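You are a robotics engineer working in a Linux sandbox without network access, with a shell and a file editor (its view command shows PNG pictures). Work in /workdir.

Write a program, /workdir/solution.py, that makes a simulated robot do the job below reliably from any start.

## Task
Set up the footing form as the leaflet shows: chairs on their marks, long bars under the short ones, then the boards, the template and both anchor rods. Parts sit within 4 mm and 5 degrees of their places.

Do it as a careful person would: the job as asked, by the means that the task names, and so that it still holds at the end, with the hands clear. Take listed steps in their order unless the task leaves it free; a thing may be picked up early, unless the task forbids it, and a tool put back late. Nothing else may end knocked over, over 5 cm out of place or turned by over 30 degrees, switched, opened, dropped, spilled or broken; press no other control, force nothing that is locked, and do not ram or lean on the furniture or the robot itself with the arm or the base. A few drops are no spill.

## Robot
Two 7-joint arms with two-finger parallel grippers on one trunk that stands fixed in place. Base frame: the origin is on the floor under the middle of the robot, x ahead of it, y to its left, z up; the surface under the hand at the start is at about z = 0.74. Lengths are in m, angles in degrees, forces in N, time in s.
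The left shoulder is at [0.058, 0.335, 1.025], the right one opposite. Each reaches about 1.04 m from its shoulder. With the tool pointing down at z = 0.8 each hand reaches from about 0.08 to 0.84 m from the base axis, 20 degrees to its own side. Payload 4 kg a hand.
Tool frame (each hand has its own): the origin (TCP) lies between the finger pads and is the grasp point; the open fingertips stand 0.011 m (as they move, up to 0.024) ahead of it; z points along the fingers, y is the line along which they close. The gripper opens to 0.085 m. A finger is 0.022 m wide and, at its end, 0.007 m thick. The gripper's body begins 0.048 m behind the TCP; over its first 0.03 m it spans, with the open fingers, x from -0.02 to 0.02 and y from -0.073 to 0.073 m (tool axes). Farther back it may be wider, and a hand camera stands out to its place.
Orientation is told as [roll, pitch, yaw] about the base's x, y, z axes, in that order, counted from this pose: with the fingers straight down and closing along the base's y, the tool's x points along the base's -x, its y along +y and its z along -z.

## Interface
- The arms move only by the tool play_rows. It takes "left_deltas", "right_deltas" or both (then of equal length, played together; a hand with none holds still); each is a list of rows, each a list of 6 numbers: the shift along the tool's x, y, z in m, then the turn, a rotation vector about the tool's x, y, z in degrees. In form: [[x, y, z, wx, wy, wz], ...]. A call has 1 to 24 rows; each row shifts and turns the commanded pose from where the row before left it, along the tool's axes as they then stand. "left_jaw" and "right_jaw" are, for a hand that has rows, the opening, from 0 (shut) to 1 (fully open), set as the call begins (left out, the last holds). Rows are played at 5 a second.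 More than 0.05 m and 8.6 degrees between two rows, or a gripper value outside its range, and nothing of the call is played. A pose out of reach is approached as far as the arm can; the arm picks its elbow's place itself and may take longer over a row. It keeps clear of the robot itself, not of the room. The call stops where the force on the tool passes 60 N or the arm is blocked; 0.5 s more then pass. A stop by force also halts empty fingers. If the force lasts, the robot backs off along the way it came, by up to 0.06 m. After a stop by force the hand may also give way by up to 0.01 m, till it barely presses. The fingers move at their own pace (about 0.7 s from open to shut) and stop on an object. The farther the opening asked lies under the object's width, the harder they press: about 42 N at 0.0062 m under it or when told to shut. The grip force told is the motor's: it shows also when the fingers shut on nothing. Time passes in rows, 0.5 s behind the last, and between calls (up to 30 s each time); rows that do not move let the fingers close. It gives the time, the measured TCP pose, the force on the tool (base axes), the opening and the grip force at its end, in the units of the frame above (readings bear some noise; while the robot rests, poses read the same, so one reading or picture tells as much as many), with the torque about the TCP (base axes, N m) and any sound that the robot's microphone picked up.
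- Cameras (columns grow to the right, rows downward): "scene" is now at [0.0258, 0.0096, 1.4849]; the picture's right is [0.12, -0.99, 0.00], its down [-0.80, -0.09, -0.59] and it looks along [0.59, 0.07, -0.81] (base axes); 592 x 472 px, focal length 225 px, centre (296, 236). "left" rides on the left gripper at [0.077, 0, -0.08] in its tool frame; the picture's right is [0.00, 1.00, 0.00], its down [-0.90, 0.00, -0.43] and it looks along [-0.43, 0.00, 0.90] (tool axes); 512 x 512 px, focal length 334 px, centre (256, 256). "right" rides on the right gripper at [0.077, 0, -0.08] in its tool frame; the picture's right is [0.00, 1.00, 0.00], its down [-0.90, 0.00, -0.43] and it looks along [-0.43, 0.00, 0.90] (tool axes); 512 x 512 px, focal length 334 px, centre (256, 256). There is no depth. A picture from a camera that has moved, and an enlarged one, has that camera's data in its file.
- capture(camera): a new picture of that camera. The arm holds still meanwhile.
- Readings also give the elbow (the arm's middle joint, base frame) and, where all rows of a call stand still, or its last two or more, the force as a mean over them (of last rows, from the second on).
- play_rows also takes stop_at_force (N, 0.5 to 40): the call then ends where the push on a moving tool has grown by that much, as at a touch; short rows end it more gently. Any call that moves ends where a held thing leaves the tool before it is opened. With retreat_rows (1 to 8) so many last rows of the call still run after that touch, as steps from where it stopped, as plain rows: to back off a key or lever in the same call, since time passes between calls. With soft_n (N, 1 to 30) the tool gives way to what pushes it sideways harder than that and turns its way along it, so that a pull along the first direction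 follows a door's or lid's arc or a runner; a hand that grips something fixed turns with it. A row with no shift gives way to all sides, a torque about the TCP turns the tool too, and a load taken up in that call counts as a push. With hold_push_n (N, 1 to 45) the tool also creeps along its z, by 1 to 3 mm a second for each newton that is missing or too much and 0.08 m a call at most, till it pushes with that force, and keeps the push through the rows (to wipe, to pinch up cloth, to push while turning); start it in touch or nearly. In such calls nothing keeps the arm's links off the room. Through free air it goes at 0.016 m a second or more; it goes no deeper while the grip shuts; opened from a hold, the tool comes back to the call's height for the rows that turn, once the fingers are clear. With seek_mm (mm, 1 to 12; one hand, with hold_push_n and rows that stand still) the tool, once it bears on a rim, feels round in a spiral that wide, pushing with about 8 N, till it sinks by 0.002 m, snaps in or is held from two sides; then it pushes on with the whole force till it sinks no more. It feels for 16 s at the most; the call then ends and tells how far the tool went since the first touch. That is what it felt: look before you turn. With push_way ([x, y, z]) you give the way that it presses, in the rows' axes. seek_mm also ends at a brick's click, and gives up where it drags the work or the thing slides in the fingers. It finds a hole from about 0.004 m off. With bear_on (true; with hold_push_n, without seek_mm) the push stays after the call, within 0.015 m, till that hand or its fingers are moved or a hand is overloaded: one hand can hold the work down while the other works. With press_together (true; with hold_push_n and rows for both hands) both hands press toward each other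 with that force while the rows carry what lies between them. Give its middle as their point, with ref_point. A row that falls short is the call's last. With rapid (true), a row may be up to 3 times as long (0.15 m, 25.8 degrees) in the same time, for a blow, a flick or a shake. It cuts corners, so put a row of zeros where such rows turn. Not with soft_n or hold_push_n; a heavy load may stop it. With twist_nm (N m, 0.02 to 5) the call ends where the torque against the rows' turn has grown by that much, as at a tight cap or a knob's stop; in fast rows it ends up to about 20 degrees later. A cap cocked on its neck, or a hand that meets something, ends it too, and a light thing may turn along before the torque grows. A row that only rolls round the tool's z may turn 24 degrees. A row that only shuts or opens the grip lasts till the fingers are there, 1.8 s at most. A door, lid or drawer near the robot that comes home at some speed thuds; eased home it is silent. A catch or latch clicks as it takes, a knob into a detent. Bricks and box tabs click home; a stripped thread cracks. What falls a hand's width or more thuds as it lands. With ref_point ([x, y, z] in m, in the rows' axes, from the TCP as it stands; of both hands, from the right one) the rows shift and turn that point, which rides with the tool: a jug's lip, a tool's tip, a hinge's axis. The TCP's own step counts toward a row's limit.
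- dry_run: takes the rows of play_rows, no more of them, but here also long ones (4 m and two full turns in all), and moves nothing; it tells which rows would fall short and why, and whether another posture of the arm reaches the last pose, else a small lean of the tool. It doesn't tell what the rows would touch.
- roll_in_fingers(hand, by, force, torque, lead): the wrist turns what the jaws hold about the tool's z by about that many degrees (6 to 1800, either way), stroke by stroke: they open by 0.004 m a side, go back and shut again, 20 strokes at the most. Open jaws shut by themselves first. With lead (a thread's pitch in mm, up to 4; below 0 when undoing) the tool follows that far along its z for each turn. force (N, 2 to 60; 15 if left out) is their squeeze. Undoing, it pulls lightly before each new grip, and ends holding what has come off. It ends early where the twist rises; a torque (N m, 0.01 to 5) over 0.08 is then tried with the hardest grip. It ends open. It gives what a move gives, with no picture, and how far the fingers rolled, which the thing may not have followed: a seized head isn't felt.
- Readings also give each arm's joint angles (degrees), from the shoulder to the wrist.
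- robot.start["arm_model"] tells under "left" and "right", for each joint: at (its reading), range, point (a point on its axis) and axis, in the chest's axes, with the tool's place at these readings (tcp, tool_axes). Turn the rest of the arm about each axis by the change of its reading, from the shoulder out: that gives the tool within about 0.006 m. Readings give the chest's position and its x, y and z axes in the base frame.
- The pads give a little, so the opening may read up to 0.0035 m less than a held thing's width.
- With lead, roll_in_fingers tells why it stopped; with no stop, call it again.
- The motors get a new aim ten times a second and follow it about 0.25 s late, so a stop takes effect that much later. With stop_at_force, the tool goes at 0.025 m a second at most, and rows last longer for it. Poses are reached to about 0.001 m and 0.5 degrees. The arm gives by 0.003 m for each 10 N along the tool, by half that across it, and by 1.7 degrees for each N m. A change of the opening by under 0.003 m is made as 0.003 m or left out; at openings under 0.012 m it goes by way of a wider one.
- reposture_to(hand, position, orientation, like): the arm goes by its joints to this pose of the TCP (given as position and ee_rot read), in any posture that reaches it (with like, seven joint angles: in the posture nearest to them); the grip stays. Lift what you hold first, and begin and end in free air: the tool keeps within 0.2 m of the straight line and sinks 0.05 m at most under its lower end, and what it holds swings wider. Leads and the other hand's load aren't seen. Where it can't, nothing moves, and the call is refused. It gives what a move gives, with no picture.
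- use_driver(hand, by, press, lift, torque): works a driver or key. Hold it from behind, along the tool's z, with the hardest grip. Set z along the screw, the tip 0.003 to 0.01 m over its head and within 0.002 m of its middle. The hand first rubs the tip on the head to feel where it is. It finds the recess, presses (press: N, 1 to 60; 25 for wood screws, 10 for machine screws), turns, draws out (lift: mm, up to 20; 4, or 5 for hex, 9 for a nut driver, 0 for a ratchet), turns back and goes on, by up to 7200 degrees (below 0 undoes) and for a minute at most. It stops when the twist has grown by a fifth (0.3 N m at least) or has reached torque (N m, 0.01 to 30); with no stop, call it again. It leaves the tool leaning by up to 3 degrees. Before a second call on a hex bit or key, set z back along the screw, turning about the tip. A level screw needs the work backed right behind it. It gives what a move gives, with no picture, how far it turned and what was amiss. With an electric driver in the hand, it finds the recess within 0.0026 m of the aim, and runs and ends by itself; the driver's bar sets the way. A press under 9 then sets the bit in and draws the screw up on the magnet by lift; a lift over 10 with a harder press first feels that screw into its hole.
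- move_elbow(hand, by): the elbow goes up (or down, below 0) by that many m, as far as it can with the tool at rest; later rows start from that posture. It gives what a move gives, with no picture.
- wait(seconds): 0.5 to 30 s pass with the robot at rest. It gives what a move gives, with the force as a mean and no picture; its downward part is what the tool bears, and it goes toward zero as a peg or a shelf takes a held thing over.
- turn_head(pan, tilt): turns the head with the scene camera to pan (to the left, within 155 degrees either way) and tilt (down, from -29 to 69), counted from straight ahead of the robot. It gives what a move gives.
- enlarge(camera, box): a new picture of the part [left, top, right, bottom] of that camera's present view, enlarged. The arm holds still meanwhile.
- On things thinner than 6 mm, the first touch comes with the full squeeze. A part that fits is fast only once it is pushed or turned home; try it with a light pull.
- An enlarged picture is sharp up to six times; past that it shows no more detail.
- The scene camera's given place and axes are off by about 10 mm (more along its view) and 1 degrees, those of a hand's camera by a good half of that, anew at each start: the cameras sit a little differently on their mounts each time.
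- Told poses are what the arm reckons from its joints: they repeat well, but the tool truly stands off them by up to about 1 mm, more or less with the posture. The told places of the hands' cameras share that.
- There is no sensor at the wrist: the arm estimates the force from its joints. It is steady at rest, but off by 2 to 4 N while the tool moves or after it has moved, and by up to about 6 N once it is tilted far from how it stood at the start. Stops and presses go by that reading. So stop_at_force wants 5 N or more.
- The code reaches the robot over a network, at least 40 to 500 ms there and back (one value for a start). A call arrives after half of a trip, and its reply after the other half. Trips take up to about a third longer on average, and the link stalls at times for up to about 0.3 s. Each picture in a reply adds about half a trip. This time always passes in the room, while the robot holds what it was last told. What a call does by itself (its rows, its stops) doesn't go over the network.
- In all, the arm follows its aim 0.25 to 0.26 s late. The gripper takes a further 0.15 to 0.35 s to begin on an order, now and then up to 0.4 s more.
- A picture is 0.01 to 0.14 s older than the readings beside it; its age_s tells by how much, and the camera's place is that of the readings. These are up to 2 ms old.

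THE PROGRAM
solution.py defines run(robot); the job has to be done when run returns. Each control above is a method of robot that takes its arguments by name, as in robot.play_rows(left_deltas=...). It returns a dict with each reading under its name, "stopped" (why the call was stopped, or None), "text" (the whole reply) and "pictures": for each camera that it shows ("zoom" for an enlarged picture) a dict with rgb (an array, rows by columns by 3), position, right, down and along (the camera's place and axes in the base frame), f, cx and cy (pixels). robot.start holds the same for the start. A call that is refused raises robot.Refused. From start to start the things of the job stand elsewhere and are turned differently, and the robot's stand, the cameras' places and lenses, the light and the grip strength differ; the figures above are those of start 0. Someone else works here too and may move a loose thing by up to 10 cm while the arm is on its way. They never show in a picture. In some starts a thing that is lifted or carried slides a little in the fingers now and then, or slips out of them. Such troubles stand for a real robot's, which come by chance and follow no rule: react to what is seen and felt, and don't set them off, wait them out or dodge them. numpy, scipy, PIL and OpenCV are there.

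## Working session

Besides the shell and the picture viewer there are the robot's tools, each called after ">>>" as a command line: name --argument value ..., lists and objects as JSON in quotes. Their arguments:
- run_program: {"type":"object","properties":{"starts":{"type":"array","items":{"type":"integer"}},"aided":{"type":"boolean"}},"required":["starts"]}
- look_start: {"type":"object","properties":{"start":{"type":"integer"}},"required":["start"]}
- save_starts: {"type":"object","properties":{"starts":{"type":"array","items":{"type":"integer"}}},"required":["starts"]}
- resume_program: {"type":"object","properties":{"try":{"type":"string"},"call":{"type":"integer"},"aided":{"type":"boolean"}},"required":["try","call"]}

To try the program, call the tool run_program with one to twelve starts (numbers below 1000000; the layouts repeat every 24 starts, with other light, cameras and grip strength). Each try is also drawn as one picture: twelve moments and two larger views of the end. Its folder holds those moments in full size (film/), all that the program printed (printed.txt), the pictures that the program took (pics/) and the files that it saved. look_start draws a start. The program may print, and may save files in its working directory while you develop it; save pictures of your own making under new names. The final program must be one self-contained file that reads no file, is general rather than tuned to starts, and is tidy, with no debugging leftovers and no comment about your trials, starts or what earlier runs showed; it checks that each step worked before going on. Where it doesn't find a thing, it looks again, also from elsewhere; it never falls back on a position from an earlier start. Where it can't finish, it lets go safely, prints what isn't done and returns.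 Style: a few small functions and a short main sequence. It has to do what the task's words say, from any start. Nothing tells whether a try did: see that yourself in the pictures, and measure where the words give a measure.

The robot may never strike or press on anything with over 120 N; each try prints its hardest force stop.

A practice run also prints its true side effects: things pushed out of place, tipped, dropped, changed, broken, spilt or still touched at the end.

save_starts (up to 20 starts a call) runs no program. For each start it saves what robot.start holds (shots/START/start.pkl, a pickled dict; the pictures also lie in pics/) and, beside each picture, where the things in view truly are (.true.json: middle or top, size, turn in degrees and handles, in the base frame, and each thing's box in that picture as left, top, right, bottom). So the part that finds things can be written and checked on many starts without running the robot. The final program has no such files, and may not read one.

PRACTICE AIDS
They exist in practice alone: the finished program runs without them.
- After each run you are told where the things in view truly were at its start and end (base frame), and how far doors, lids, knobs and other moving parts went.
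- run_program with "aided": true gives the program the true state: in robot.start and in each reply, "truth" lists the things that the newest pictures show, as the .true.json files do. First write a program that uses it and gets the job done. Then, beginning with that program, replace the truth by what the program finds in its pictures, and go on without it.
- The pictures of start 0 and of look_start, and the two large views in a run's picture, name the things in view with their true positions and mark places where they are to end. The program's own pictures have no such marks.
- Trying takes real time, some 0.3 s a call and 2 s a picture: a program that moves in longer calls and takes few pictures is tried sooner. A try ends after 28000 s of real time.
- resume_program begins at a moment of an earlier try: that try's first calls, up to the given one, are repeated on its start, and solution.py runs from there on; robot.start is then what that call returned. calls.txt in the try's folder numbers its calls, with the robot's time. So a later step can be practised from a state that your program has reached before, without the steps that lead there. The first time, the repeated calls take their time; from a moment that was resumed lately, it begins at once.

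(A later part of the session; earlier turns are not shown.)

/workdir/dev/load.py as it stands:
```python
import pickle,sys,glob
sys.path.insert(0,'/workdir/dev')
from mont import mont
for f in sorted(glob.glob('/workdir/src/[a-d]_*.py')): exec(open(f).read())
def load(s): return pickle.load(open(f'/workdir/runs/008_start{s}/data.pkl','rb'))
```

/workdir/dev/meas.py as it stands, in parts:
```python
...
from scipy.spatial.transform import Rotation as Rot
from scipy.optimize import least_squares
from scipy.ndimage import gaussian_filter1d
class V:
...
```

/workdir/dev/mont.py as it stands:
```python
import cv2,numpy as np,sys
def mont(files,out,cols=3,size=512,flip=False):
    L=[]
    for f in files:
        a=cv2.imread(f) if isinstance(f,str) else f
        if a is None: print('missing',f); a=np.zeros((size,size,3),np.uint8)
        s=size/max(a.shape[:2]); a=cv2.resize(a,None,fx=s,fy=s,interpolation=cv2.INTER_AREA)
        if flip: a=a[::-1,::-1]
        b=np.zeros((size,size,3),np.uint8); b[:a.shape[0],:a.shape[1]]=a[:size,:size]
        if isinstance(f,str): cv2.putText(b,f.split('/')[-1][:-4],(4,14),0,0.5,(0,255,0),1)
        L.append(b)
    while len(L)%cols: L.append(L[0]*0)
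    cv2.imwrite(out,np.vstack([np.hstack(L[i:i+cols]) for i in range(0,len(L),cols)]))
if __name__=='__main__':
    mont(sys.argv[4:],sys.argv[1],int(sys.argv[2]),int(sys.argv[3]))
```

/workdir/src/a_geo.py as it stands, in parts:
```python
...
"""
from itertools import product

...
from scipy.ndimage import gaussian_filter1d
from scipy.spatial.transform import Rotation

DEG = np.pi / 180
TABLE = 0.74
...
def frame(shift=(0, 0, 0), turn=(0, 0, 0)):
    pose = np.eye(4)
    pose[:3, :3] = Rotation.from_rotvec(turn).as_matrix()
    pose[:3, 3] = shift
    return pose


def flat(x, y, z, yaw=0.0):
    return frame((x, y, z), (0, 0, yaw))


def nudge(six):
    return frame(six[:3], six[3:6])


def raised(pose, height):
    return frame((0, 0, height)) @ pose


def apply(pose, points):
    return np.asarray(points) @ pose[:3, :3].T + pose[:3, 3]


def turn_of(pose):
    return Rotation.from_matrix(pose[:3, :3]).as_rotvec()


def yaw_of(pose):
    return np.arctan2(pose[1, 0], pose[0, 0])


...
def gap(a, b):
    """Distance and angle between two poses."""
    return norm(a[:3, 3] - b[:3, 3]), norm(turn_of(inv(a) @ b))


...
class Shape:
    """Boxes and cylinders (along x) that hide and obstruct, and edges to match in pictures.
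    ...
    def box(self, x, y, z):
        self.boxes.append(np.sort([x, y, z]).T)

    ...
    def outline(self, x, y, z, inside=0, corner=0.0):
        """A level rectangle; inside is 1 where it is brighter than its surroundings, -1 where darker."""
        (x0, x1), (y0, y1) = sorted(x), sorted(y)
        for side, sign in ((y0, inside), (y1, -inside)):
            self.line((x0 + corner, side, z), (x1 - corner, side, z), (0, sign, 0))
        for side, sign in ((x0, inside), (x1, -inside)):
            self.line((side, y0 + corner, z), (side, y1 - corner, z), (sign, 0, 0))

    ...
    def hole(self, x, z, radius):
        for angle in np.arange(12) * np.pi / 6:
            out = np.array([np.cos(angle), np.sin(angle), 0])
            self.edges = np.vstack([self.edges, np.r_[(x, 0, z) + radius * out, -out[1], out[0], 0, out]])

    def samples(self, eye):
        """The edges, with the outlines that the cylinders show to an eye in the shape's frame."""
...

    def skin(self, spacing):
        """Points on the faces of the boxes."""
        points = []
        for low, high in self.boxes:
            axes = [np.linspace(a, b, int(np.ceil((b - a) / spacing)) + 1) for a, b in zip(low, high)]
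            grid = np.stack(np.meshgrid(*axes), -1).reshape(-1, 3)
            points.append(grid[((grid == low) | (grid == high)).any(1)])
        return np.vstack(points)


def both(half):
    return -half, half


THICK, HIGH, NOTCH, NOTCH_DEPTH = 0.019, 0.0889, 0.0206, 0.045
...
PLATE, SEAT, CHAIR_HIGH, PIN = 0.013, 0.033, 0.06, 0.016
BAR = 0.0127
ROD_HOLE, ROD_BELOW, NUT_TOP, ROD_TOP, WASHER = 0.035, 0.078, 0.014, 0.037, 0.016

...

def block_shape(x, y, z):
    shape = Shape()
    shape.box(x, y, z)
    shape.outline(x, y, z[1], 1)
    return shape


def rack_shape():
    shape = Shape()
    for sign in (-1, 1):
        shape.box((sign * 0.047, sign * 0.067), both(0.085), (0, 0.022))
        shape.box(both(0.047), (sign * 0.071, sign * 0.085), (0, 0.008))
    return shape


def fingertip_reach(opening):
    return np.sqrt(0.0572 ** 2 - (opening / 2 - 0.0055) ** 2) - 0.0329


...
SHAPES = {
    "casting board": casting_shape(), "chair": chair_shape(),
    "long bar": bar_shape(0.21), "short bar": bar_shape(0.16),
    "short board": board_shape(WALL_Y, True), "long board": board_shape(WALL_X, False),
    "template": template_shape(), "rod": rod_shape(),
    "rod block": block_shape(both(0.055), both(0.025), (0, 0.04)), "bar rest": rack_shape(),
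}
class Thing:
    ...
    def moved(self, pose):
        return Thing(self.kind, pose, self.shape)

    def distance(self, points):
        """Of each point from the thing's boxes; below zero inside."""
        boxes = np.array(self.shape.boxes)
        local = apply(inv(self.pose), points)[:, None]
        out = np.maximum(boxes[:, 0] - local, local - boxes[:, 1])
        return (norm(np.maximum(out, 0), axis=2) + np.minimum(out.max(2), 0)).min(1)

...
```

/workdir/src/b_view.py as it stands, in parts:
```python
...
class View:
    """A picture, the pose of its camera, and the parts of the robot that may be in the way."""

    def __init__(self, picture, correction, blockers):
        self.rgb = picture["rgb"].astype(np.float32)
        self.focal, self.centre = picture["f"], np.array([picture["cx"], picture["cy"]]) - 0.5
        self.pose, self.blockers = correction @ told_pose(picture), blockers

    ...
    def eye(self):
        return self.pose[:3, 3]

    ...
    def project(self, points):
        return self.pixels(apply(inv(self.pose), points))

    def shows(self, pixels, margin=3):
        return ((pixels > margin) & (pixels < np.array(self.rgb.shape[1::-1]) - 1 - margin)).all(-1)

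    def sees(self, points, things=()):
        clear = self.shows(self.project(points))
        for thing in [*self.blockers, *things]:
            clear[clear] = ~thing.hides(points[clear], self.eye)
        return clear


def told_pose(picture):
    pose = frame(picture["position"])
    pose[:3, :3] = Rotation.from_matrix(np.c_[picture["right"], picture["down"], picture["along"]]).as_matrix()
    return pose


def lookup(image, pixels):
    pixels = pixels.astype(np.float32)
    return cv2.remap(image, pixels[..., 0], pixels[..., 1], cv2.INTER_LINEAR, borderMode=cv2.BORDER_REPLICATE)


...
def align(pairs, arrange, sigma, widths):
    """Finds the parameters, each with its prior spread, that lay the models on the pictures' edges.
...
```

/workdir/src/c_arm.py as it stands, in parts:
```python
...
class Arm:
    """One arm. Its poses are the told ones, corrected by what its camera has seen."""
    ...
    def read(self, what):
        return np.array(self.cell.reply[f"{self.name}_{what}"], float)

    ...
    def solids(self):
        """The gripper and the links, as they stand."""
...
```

View /workdir/pics/m1.png

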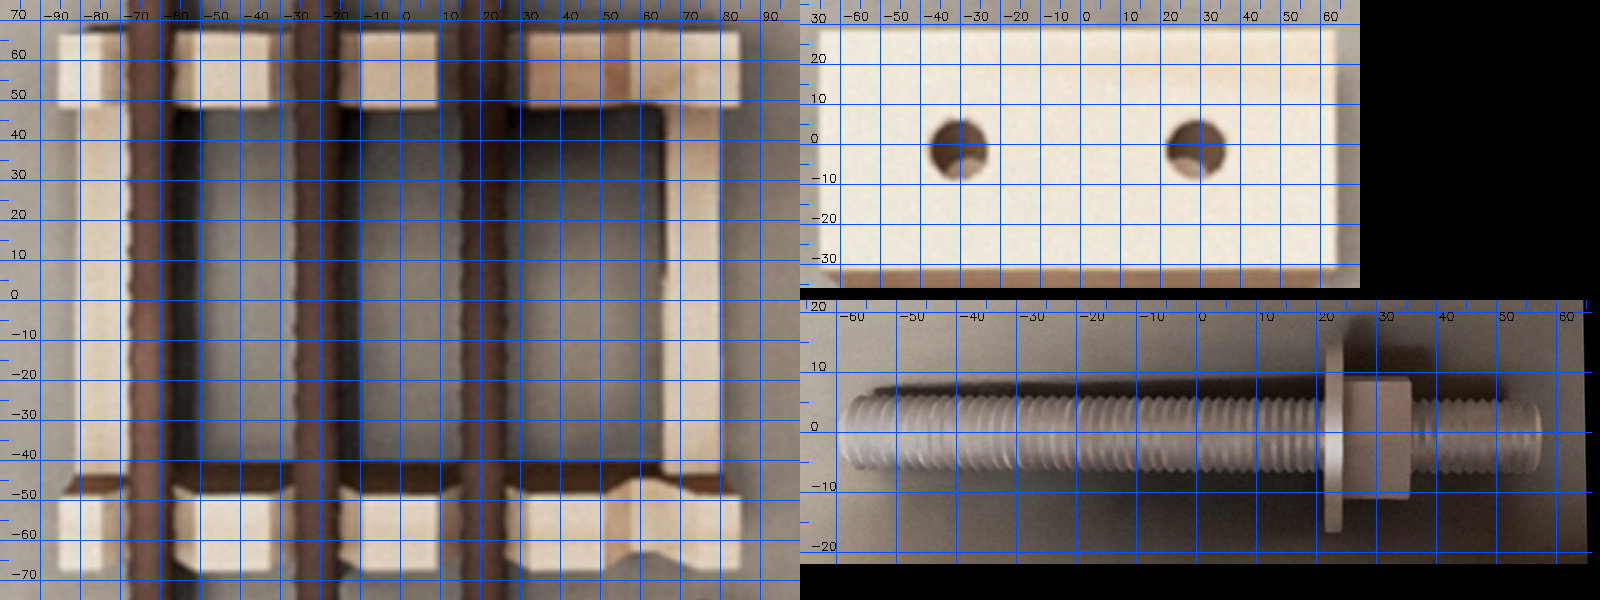

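```bash
cd /workdir; python3 - <<'E'
s=open('src/a_geo.py').read()
s=s.replace("0.035, 0.078, 0.014, 0.037, 0.016","0.035, 0.08, 0.014, 0.035, 0.016")
a=s.index('def block_shape'); b=s.index('def fingertip_reach')
s=s[:a]+'''def block_shape():
    shape = Shape()
    shape.box(both(0.065), both(0.03), (0, 0.0395))
    shape.outline(both(0.065), both(0.03), 0.0395, 1)
    for x in both(0.03):
        shape.hole(x, 0.04, 0.0072)
    return shape


def rest_shape():
    shape = Shape()
    for sign in (-1, 1):
        beam, rail = (sign * 0.048, sign * 0.067), (sign * 0.069, sign * 0.083)
        shape.box(both(0.085), beam, (0, 0.013))
        shape.box(rail, both(0.048), (0, 0.01))
        shape.outline(rail, both(0.048), 0.01, 1)
        for x in ((-0.085, -0.074), (-0.052, -0.032), (-0.01, 0.01), (0.032, 0.052), (0.074, 0.085)):
            shape.box(x, beam, (0.013, 0.022))
            shape.outline(x, beam, 0.022, 1)
    return shape


def leaflet_shape():
    """Behind its lower edge, which runs along y."""
    shape = Shape()
    for step in range(6):
        shape.box((0.028 * step, 0.2), both(0.212), (0, 0.045 * (step + 1)))
    return shape


'''+s[b:]
s=s.replace('''"rod block": block_shape(both(0.055), both(0.025), (0, 0.04)), "bar rest": rack_shape(),''','''"rod block": block_shape(), "bar rest": rest_shape(), "leaflet": leaflet_shape(),''')
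open('src/a_geo.py','w').write(s)
s=open('src/b_view.py').read()
s=s.replace('''    def __init__(self, picture, correction, blockers):
        self.rgb = picture["rgb"].astype(np.float32)
''','''    def __init__(self, picture, correction, blockers, tint=None):
        self.rgb, self.tint, self.cues = picture["rgb"].astype(np.float32), tint, {}
''')
open('src/b_view.py','w').write(s)
E
cat > src/d_find.py <<'E'


# ---------------------------------------------------------------- finding things

BENCH = (0.38, 1.04, -0.76, 0.84)
GRID = 0.002


def ramp(values, low, high):
    return np.clip((values - low) / (high - low), 0, 1)


def level_grid(area, z, step):
    x, y = np.meshgrid(np.arange(area[0], area[1], step), np.arange(area[2], area[3], step))
    return np.stack([x, y, np.full_like(x, z)], -1)


def bench_colours(view):
    """Log colours of the picture where the bench top would be."""
    points = level_grid((0.45, 0.95, -0.65, 0.7), TABLE, 0.008).reshape(-1, 3)
    points = points[view.sees(points)]
    return np.log(lookup(view.rgb, view.project(points)[None])[0] + 4) if len(points) else np.full((1, 3), 5.0)


def bench_tint(views):
    """The colour cast of a camera, from the greyest part of what it sees."""
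    colours = np.vstack([bench_colours(view) for view in views])
    tints = colours - colours.mean(1, keepdims=True)
    tint = np.zeros(3)
    for _ in range(3):
        away = norm(tints - tint, axis=1)
        tint = np.median(tints[away <= np.percentile(away, 40)], 0)
    return tint


def cue(view, name):
    """How well each pixel fits a material, from 0 to 1."""
    if not view.cues:
        colours = np.log(cv2.GaussianBlur(view.rgb, (0, 0), 0.8) + 4) - view.tint
        bench = bench_colours(view) - view.tint
        greyness = bench.std(1)
        light = colours.mean(2) - np.median(bench[greyness <= max(np.percentile(greyness, 15), 0.03)])
        red, yellow = colours[..., 0] - colours[..., 1], colours[..., 1] - colours[..., 2]
        cues = {
            "orange": ramp(red, 0.28, 0.42) * ramp(yellow, 0.12, 0.22) * ramp(colours[..., 0], 3.9, 4.3),
            "yellow": ramp(yellow - abs(red), 0.2, 0.35),
            "rust": ramp(red, 0.07, 0.15) * ramp(-red, -0.55, -0.42) * ramp(red - yellow, -0.02, 0.05),
            "pale": ramp(light, 0.08, 0.24) * ramp(-yellow, -0.5, -0.35),
            "steel": ramp(-red - yellow, 0.01, 0.08),
        }
        cues["dark rust"] = cues["rust"] * ramp(-light, 0.1, 0.35)
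        cues["paper"] = cues["pale"] * ramp(-red - yellow, -0.03, 0.02)
        view.cues = {key: value.astype(np.float32) for key, value in cues.items()}
    return view.cues[name]


class Pattern:
    """How a thing at rest looks from above: patches of one material at one height over its support.

    The patches are (x, y) ranges about the thing's place; poses gives the ways it may rest there.
    """

    def __init__(self, material, height, patches, poses, least, turns=(0, 180, 3), rim=0.009):
        self.material, self.height, self.patches, self.poses = material, height, patches, poses
        self.least, self.turns, self.rim = least, turns, rim

    def kernel(self, yaw):
        half = int((max(np.hypot(max(map(abs, x)), max(map(abs, y))) for x, y in self.patches) + self.rim) / GRID) + 2
        mask = np.zeros((2 * half + 1,) * 2, np.uint8)
        for x, y in self.patches:
            corners = apply(flat(0, 0, 0, yaw), [(x[i], y[j], 0) for i, j in ((0, 0), (0, 1), (1, 1), (1, 0))])
            cv2.fillConvexPoly(mask, np.int32((corners[:, :2] / GRID + half) * 16), 1, shift=4)
        away = cv2.distanceTransform(1 - mask, cv2.DIST_L2, 3) * GRID
        rim = (away > 0.003) & (away < self.rim)
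        return np.float32(mask / mask.sum() - rim / max(rim.sum(), 1))

    def places(self, view, area, support=TABLE, most=6):
        """The best matches in a view, as level poses on the support."""
        points = level_grid(area, support + self.height, GRID)
        pixels = view.project(points)
        image = lookup(cue(view, self.material), pixels) * view.shows(pixels)
        rows, columns = np.nonzero(image > 0.5)
        if len(rows) < 20:
            return []
        crop = np.s_[max(rows.min() - 10, 0):rows.max() + 10, max(columns.min() - 10, 0):columns.max() + 10]
        image, points = image[crop], points[crop]
        best, yaws = np.zeros_like(image), np.zeros_like(image)
        for yaw in np.arange(*self.turns) * DEG:
            score = cv2.filter2D(image, -1, self.kernel(yaw), borderType=cv2.BORDER_CONSTANT)
            yaws[score > best] = yaw
            best = np.maximum(best, score)
        found = []
        while len(found) < most and best.max() > self.least:
            at = np.unravel_index(best.argmax(), best.shape)
            found.append(flat(*points[at][:2], support, yaws[at]))
            local = abs(apply(inv(found[-1]), points))
            best[(local[..., 0] < max(self.patches[0][0][1], 0.025)) & (local[..., 1] < 0.022)] = 0
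        return found


ROD_SLOPE = np.arcsin((WASHER - 0.006) / (ROD_BELOW - 0.002))
ROD_LYING = frame((0.022, 0, WASHER), (0, -ROD_SLOPE, 0))
CHAIR_LYING = frame((-0.025, 0, 0.02), (0, 96.5 * DEG, 0))
CLEATS = [((sign * 0.147, sign * 0.166), both(0.07)) for sign in (1, -1)] + \
         [(both(0.08), (sign * 0.1215, sign * 0.1405)) for sign in (1, -1)]
BEAMS = [(both(0.085), (sign * 0.048, sign * 0.067)) for sign in (1, -1)] + \
        [((sign * 0.069, sign * 0.083), both(0.048)) for sign in (1, -1)]


def strip(length, width):
    return [(both(length / 2), both(width / 2))]


PATTERNS = {
    "casting board": Pattern("pale", PLATE + 0.012, CLEATS, [frame((0, 0, PLATE))], 0.3, (0, 180, 2), 0.012),
    "rod block": Pattern("pale", 0.04, strip(0.13, 0.058), [np.eye(4)], 0.5, (0, 180, 5)),
    "bar rest": Pattern("pale", 0.018, BEAMS, [np.eye(4)], 0.25),
    "short board": Pattern("pale", HIGH, strip(0.28, 0.017), [np.eye(4)], 0.35, (0, 180, 2)),
    "long board": Pattern("pale", HIGH, strip(0.33, 0.017), [np.eye(4)], 0.35, (0, 180, 2)),
    "template": Pattern("yellow", THICK, strip(0.316, 0.036), [np.eye(4)], 0.3),
    "long bar": Pattern("dark rust", 0.012, strip(0.21, 0.01), [frame((0, 0, 0.012))], 0.35),
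    "short bar": Pattern("dark rust", 0.012, strip(0.16, 0.01), [frame((0, 0, 0.012))], 0.35),
    "rod": Pattern("steel", 0.013, strip(0.113, 0.01), [ROD_LYING, flat(0, 0, 0, np.pi) @ ROD_LYING], 0.15, (0, 180, 5)),
    "chair": Pattern("orange", 0.022, strip(0.03, 0.03), [np.eye(4)], 0.45, (0, 1, 1), 0.0),
}
LOOSE = (0.008, 0.008, 0.0007, 0.004, 0.004, 0.06)
SPREADS = {
    "long bar": (0.008, 0.008, 0.006, 1e-4, 0.02, 0.06), "short bar": (0.008, 0.008, 0.006, 1e-4, 0.03, 0.06),
    "rod": (0.008, 0.006, 0.002, 1e-4, 0.03, 0.08), "chair": (0.005, 0.005, 0.001, 0.01, 0.01, 0.15),
}


def refine(thing, views, others, sigma=None, widths=(9, 4)):
    """The thing fitted to the views, the share and number of its edge samples met, and what stays unsure."""
    def arrange(values):
        pose = thing.pose @ nudge(values)
        return [(frame(values[6 + 3 * i:9 + 3 * i]) @ view.pose, pose) for i, view in enumerate(views)]

    sigma = [*(SPREADS.get(thing.kind, LOOSE) if sigma is None else sigma), *[0.0004] * (3 * len(views))]
    values, share, count, unsure = align([(view, thing, others) for view in views], arrange, sigma, widths)
    fitted = thing.moved(thing.pose @ nudge(values))
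    fitted.share, fitted.count, fitted.unsure = share, count, unsure[:6]
    return fitted


def cover(kind, poses, views, others=()):
    """For each pose, how much of the thing's body falls on its material in the views."""
    body = SHAPES[kind].core
    points = np.stack([apply(pose, body) for pose in poses])
    total, count = np.zeros(len(poses)), 1e-9
    for view in views:
        clear = view.sees(points[len(poses) // 2], others)
        if clear.any():
            total += lookup(cue(view, PATTERNS[kind].material), view.project(points[:, clear])).sum(1)
            count += clear.sum()
    return total / count


def chair_guesses(place, views, others):
    """The standing and the lying pose near a place that cover the most orange."""
    guesses = []
    for rest, turns in ((np.eye(4), np.arange(0, 90, 10)), (CHAIR_LYING, np.arange(0, 360, 15))):
        best = place
        for reach, yaws in ((0.016, turns * DEG), (0.004, np.linspace(-9, 9, 5) * DEG)):
            steps = np.linspace(-reach, reach, 7)
            tries = [best @ flat(x, y, 0, yaw) for x, y, yaw in product(steps, steps, yaws)]
            best = tries[cover("chair", [pose @ rest for pose in tries], views, others).argmax()]
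        guesses.append(best @ rest)
    return guesses


def clash(a, b):
    """Whether two things take up the same room."""
    return norm(a.at - b.at) < 0.4 and any(
        np.mean(one.distance(apply(two.pose, two.shape.core)) < 0.001) > 0.15 for one, two in ((a, b), (b, a)))


def credible(thing, views, others):
    material = PATTERNS[thing.kind].material
    least = {"orange": 0.7, "yellow": 0.6, "dark rust": 0.6, "steel": 0.3, "pale": 0}[material]
    return thing.share > 0.5 and thing.count > 25 and cover(thing.kind, [thing.pose], views, others)[0] >= least


def detect(kinds, views, others, area=BENCH, support=TABLE):
    """Things of these kinds that the views show within the area, the likeliest first."""
    found = []
    for kind in kinds:
        pattern, tried = PATTERNS[kind], []
        for place in [place for view in views for place in pattern.places(view, area, support)]:
            if any(gap(place, old)[0] < 0.008 and abs(np.sin(gap(place, old)[1])) < 0.1 for old in tried):
                continue
            tried.append(place)
            near = [view for view in views if view.shows(view.project(place[:3, 3]), -60)]
            guesses = chair_guesses(place, near, others) if kind == "chair" else [place @ rest for rest in pattern.poses]
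            fits = [refine(Thing(kind, guess), near, others) for guess in guesses]
            found += [fit for fit in fits if credible(fit, near, others)]
    kept = []
    for thing in sorted(found, key=lambda fit: -(fit.share - 0.4) * fit.count ** 0.3):
        if not any(clash(thing, other) for other in [*kept, *others]):
            kept.append(thing)
    return kept


def find_leaflet(view):
    """From the lower edge of the largest sheet of paper at the back of the bench."""
    points = level_grid((0.8, 1.2, -0.5, 0.6), TABLE, 0.004)
    pixels = view.project(points)
    paper = np.uint8(lookup(cue(view, "paper"), pixels) * view.shows(pixels) > 0.5)
    count, labels, stats, _ = cv2.connectedComponentsWithStats(cv2.morphologyEx(paper, cv2.MORPH_OPEN, np.ones((3, 3))))
    if count < 2 or stats[1:, 4].max() < 800:
        return []
    sheet = labels == 1 + stats[1:, 4].argmax()
    rows = np.nonzero(sheet.any(1))[0]
    edge = points[rows, sheet[rows].argmax(1), :2]
    slope = np.median((edge[20:, 0] - edge[:-20, 0]) / (edge[20:, 1] - edge[:-20, 1]))
    offset = np.median(edge[:, 0] - slope * edge[:, 1])
    span = edge[abs(edge[:, 0] - slope * edge[:, 1] - offset) < 0.008, 1]
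    middle = (span.min() + span.max()) / 2
    return [Thing("leaflet", flat(offset + slope * middle, middle, TABLE, -np.arctan(slope)))]


# ---------------------------------------------------------------- calibration

def sight_casting_board(view, area=BENCH):
    """The casting board's pose as one view shows it, free in all six ways; None if it is not there."""
    for place in PATTERNS["casting board"].places(view, area, most=2):
        board = Thing("casting board", raised(place, PLATE))
        board = refine(board, [view], [], (0.01, 0.01, 0.02, 0.03, 0.03, 0.03), (12, 6, 3))
        if board.share > 0.6 and board.count > 200:
            return board.pose
    return None


def solve_mount(sightings):
    """How a hand camera sits on its hand, and where that arm has the casting board.

    Each sighting is a view with its told camera and the board's pose in it.
    """
    corners = apply(np.eye(4), [(x, y, 0) for x in (-0.16, 0, 0.16) for y in (-0.13, 0, 0.13)])
    first = sightings[0][1]
    level = flat(*first[:3, 3], yaw_of(first))
    sigma = np.array([0.01] * 3 + [0.02] * 3 + [0.03] * 3 + [0.003] * 2 + [0.03])

    def misses(values):
        parts = [values / sigma]
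        for view, pose in sightings:
            pose = pose if pose[:3, 0] @ level[:3, 0] > 0 else pose @ flat(0, 0, 0, np.pi)
            modelled = apply(inv(view.pose @ nudge(values[:6])) @ level @ nudge(values[6:]), corners)
            parts.append((view.pixels(modelled) - view.project(apply(pose, corners))).ravel() / 0.3)
        return np.concatenate(parts)

    values = least_squares(misses, np.zeros(12), x_scale=sigma, loss="soft_l1").x
    return nudge(values[:6]), level @ nudge(values[6:])
E
python3 - <<'E'
s=open('/workdir/src/a_geo.py').read()
s=s.replace("from scipy.spatial.transform","from scipy.optimize import least_squares\nfrom scipy.spatial.transform")
s=s.replace("from itertools import product","from functools import cached_property, lru_cache\nfrom itertools import product")
s=s.replace('''    def skin(self, spacing):''','''    @cached_property
    def core(self):
        """Points spread through the inside of the boxes."""
        points = []
        for low, high in self.boxes:
            counts = np.ceil((high - low) / (2.5 * self.spacing)).astype(int)
            axes = [a + (b - a) * (np.arange(n) + 0.5) / n for a, b, n in zip(low, high, counts)]
            points.append(np.stack(np.meshgrid(*axes), -1).reshape(-1, 3))
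        return np.vstack(points)

    def skin(self, spacing):''')
open('/workdir/src/a_geo.py','w').write(s)
E
cat >> dev/load.py <<'E'
NAMES={'bar chair':'chair','long rebar':'long bar','short rebar':'short bar','short form board':'short board','long form board':'long board','anchor template':'template','anchor rod':'rod','footing leaflet':'leaflet'}
def centre(t):
    b=np.array(t.shape.boxes); c=(b[:,0].min(0)+b[:,1].max(0))/2
    if t.kind=='casting board': c[2]=0
    return apply(t.pose,c)
def err(t,T):
    c=centre(t); m=[x for x in T if NAMES.get(x['name'],x['name'])==t.kind]
    if not m: return f'{t.kind} {np.round(c,3)} y{yaw_of(t.pose)/DEG:.0f} s{getattr(t,"share",0):.2f}'
    x=min(m,key=lambda x:norm(c-x['centre'])); per=90 if t.kind=='chair' else 180
    dy=(yaw_of(t.pose)/DEG-x['yaw']-(90 if t.kind=='rod' else 0)+per/2)%per-per/2
    return f"{t.kind} {np.round((c-x['centre'])*1000,1)} dy{dy:.1f} s{getattr(t,'share',0):.2f}/{getattr(t,'count',0)}"
def overlay(v,things,s=2):
    im=cv2.resize(v.rgb[...,::-1].astype(np.uint8),None,fx=s,fy=s,interpolation=cv2.INTER_CUBIC)
    for t in things:
        sm=t.shape.samples(apply(inv(t.pose),v.eye))
        if not len(sm): continue
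        P=apply(t.pose,sm[:,:3]); P=P[v.sees(P,things)]
        for p in v.project(P): cv2.circle(im,tuple((((p+.5)*s-.5)*16).astype(int)),12,(0,255,0),-1,cv2.LINE_AA,4)
    return im
class FakeCell:
    def __init__(s,S):
        s.robot=type('R',(),{'start':S})(); s.reply=S; s.arms={n:Arm(s,n) for n in('left','right')}
E
cat > dev/t3.py <<'E'
exec(open('dev/load.py').read())
import time
OUT={}
for s in map(int,sys.argv[1:]):
    D,T,S=load(s); c=FakeCell(S); t0=time.time()
    def mk(k,corr=np.eye(4)):
        c.reply=D[k]['reply']; return View(D[k]['pic'],corr,[x for a in c.arms.values() for x in a.solids()])
    B={};tint={}
    for n,a in c.arms.items():
        vs=[mk(f'cal_{n}{i}') for i in range(5)]; tint[n]=bench_tint(vs)
        for v in vs: v.tint=tint[n]
        sg=[(v,sight_casting_board(v,(0.4,0.95,-0.35,0.4))) for v in vs]
        a.mount,B[n]=solve_mount([x for x in sg if x[1] is not None])
        print(s,n,sum(x[1] is not None for x in sg),tint[n].round(3),(a.mount[:3,3]*1000).round(1),(turn_of(a.mount)/DEG).round(2),err(Thing('casting board',B[n]),T),(B[n][:2,2]/DEG).round(2))
    p=(B['left'][:3,3]+B['right'][:3,3])/2
    C=flat(p[0],p[1],TABLE+PLATE,yaw_of(B['right'])); cast=Thing('casting board',C)
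    for n,a in c.arms.items(): a.offset=frame(C[:3,3]-B[n][:3,3])
    ts=[mk(f'tile{i}') for i in range(3)]; tint['scene']=bench_tint(ts); ts[1].tint=tint['scene']
    sb=sight_casting_board(ts[1]); sb=sb if sb[:3,0]@C[:3,0]>0 else sb@flat(0,0,0,np.pi)
    vs=[mk(f'tile{i}',C@inv(sb)) for i in range(3)]
    for v in vs: v.tint=tint['scene']
    for k in D:
        if k.startswith('look') or k in('cal_right0','cal_left0'):
            n='left' if 'left' in k else 'right'; a=c.arms[n]; tp=told_pose(D[k]['pic'])
            v=mk(k,a.offset@tp@a.mount@inv(tp)); v.tint=tint[n]; vs.append(v)
    t1=time.time()
    things=[cast]+find_leaflet(vs[1])
    for kinds in (['rod block'],['bar rest'],['long board','short board'],['template'],['chair'],['long bar','short bar'],['rod']):
        t2=time.time(); f=detect(kinds,vs,things); things+=f
        print('  ',f'{time.time()-t2:.0f}s','; '.join(err(t,T) for t in f))
    print('  cal time',round(t1-t0),err(things[1],T))
    OUT[s]=(vs,things)
    mont([overlay(v,things) for v in vs[:3]+vs[-3:]],f'pics/det{s}.png',3,600)
E
python3 dev/t3.py 6 13
```

```text
Traceback (most recent call last):
  File "/workdir/dev/t3.py", line 13, in <module>
    a.mount,B[n]=solve_mount([x for x in sg if x[1] is not None])
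                 ~~~~~~~~~~~^^^^^^^^^^^^^^^^^^^^^^^^^^^^^^^^^^^^^
  File "<string>", line 240, in solve_mount
IndexError: list index out of range
```

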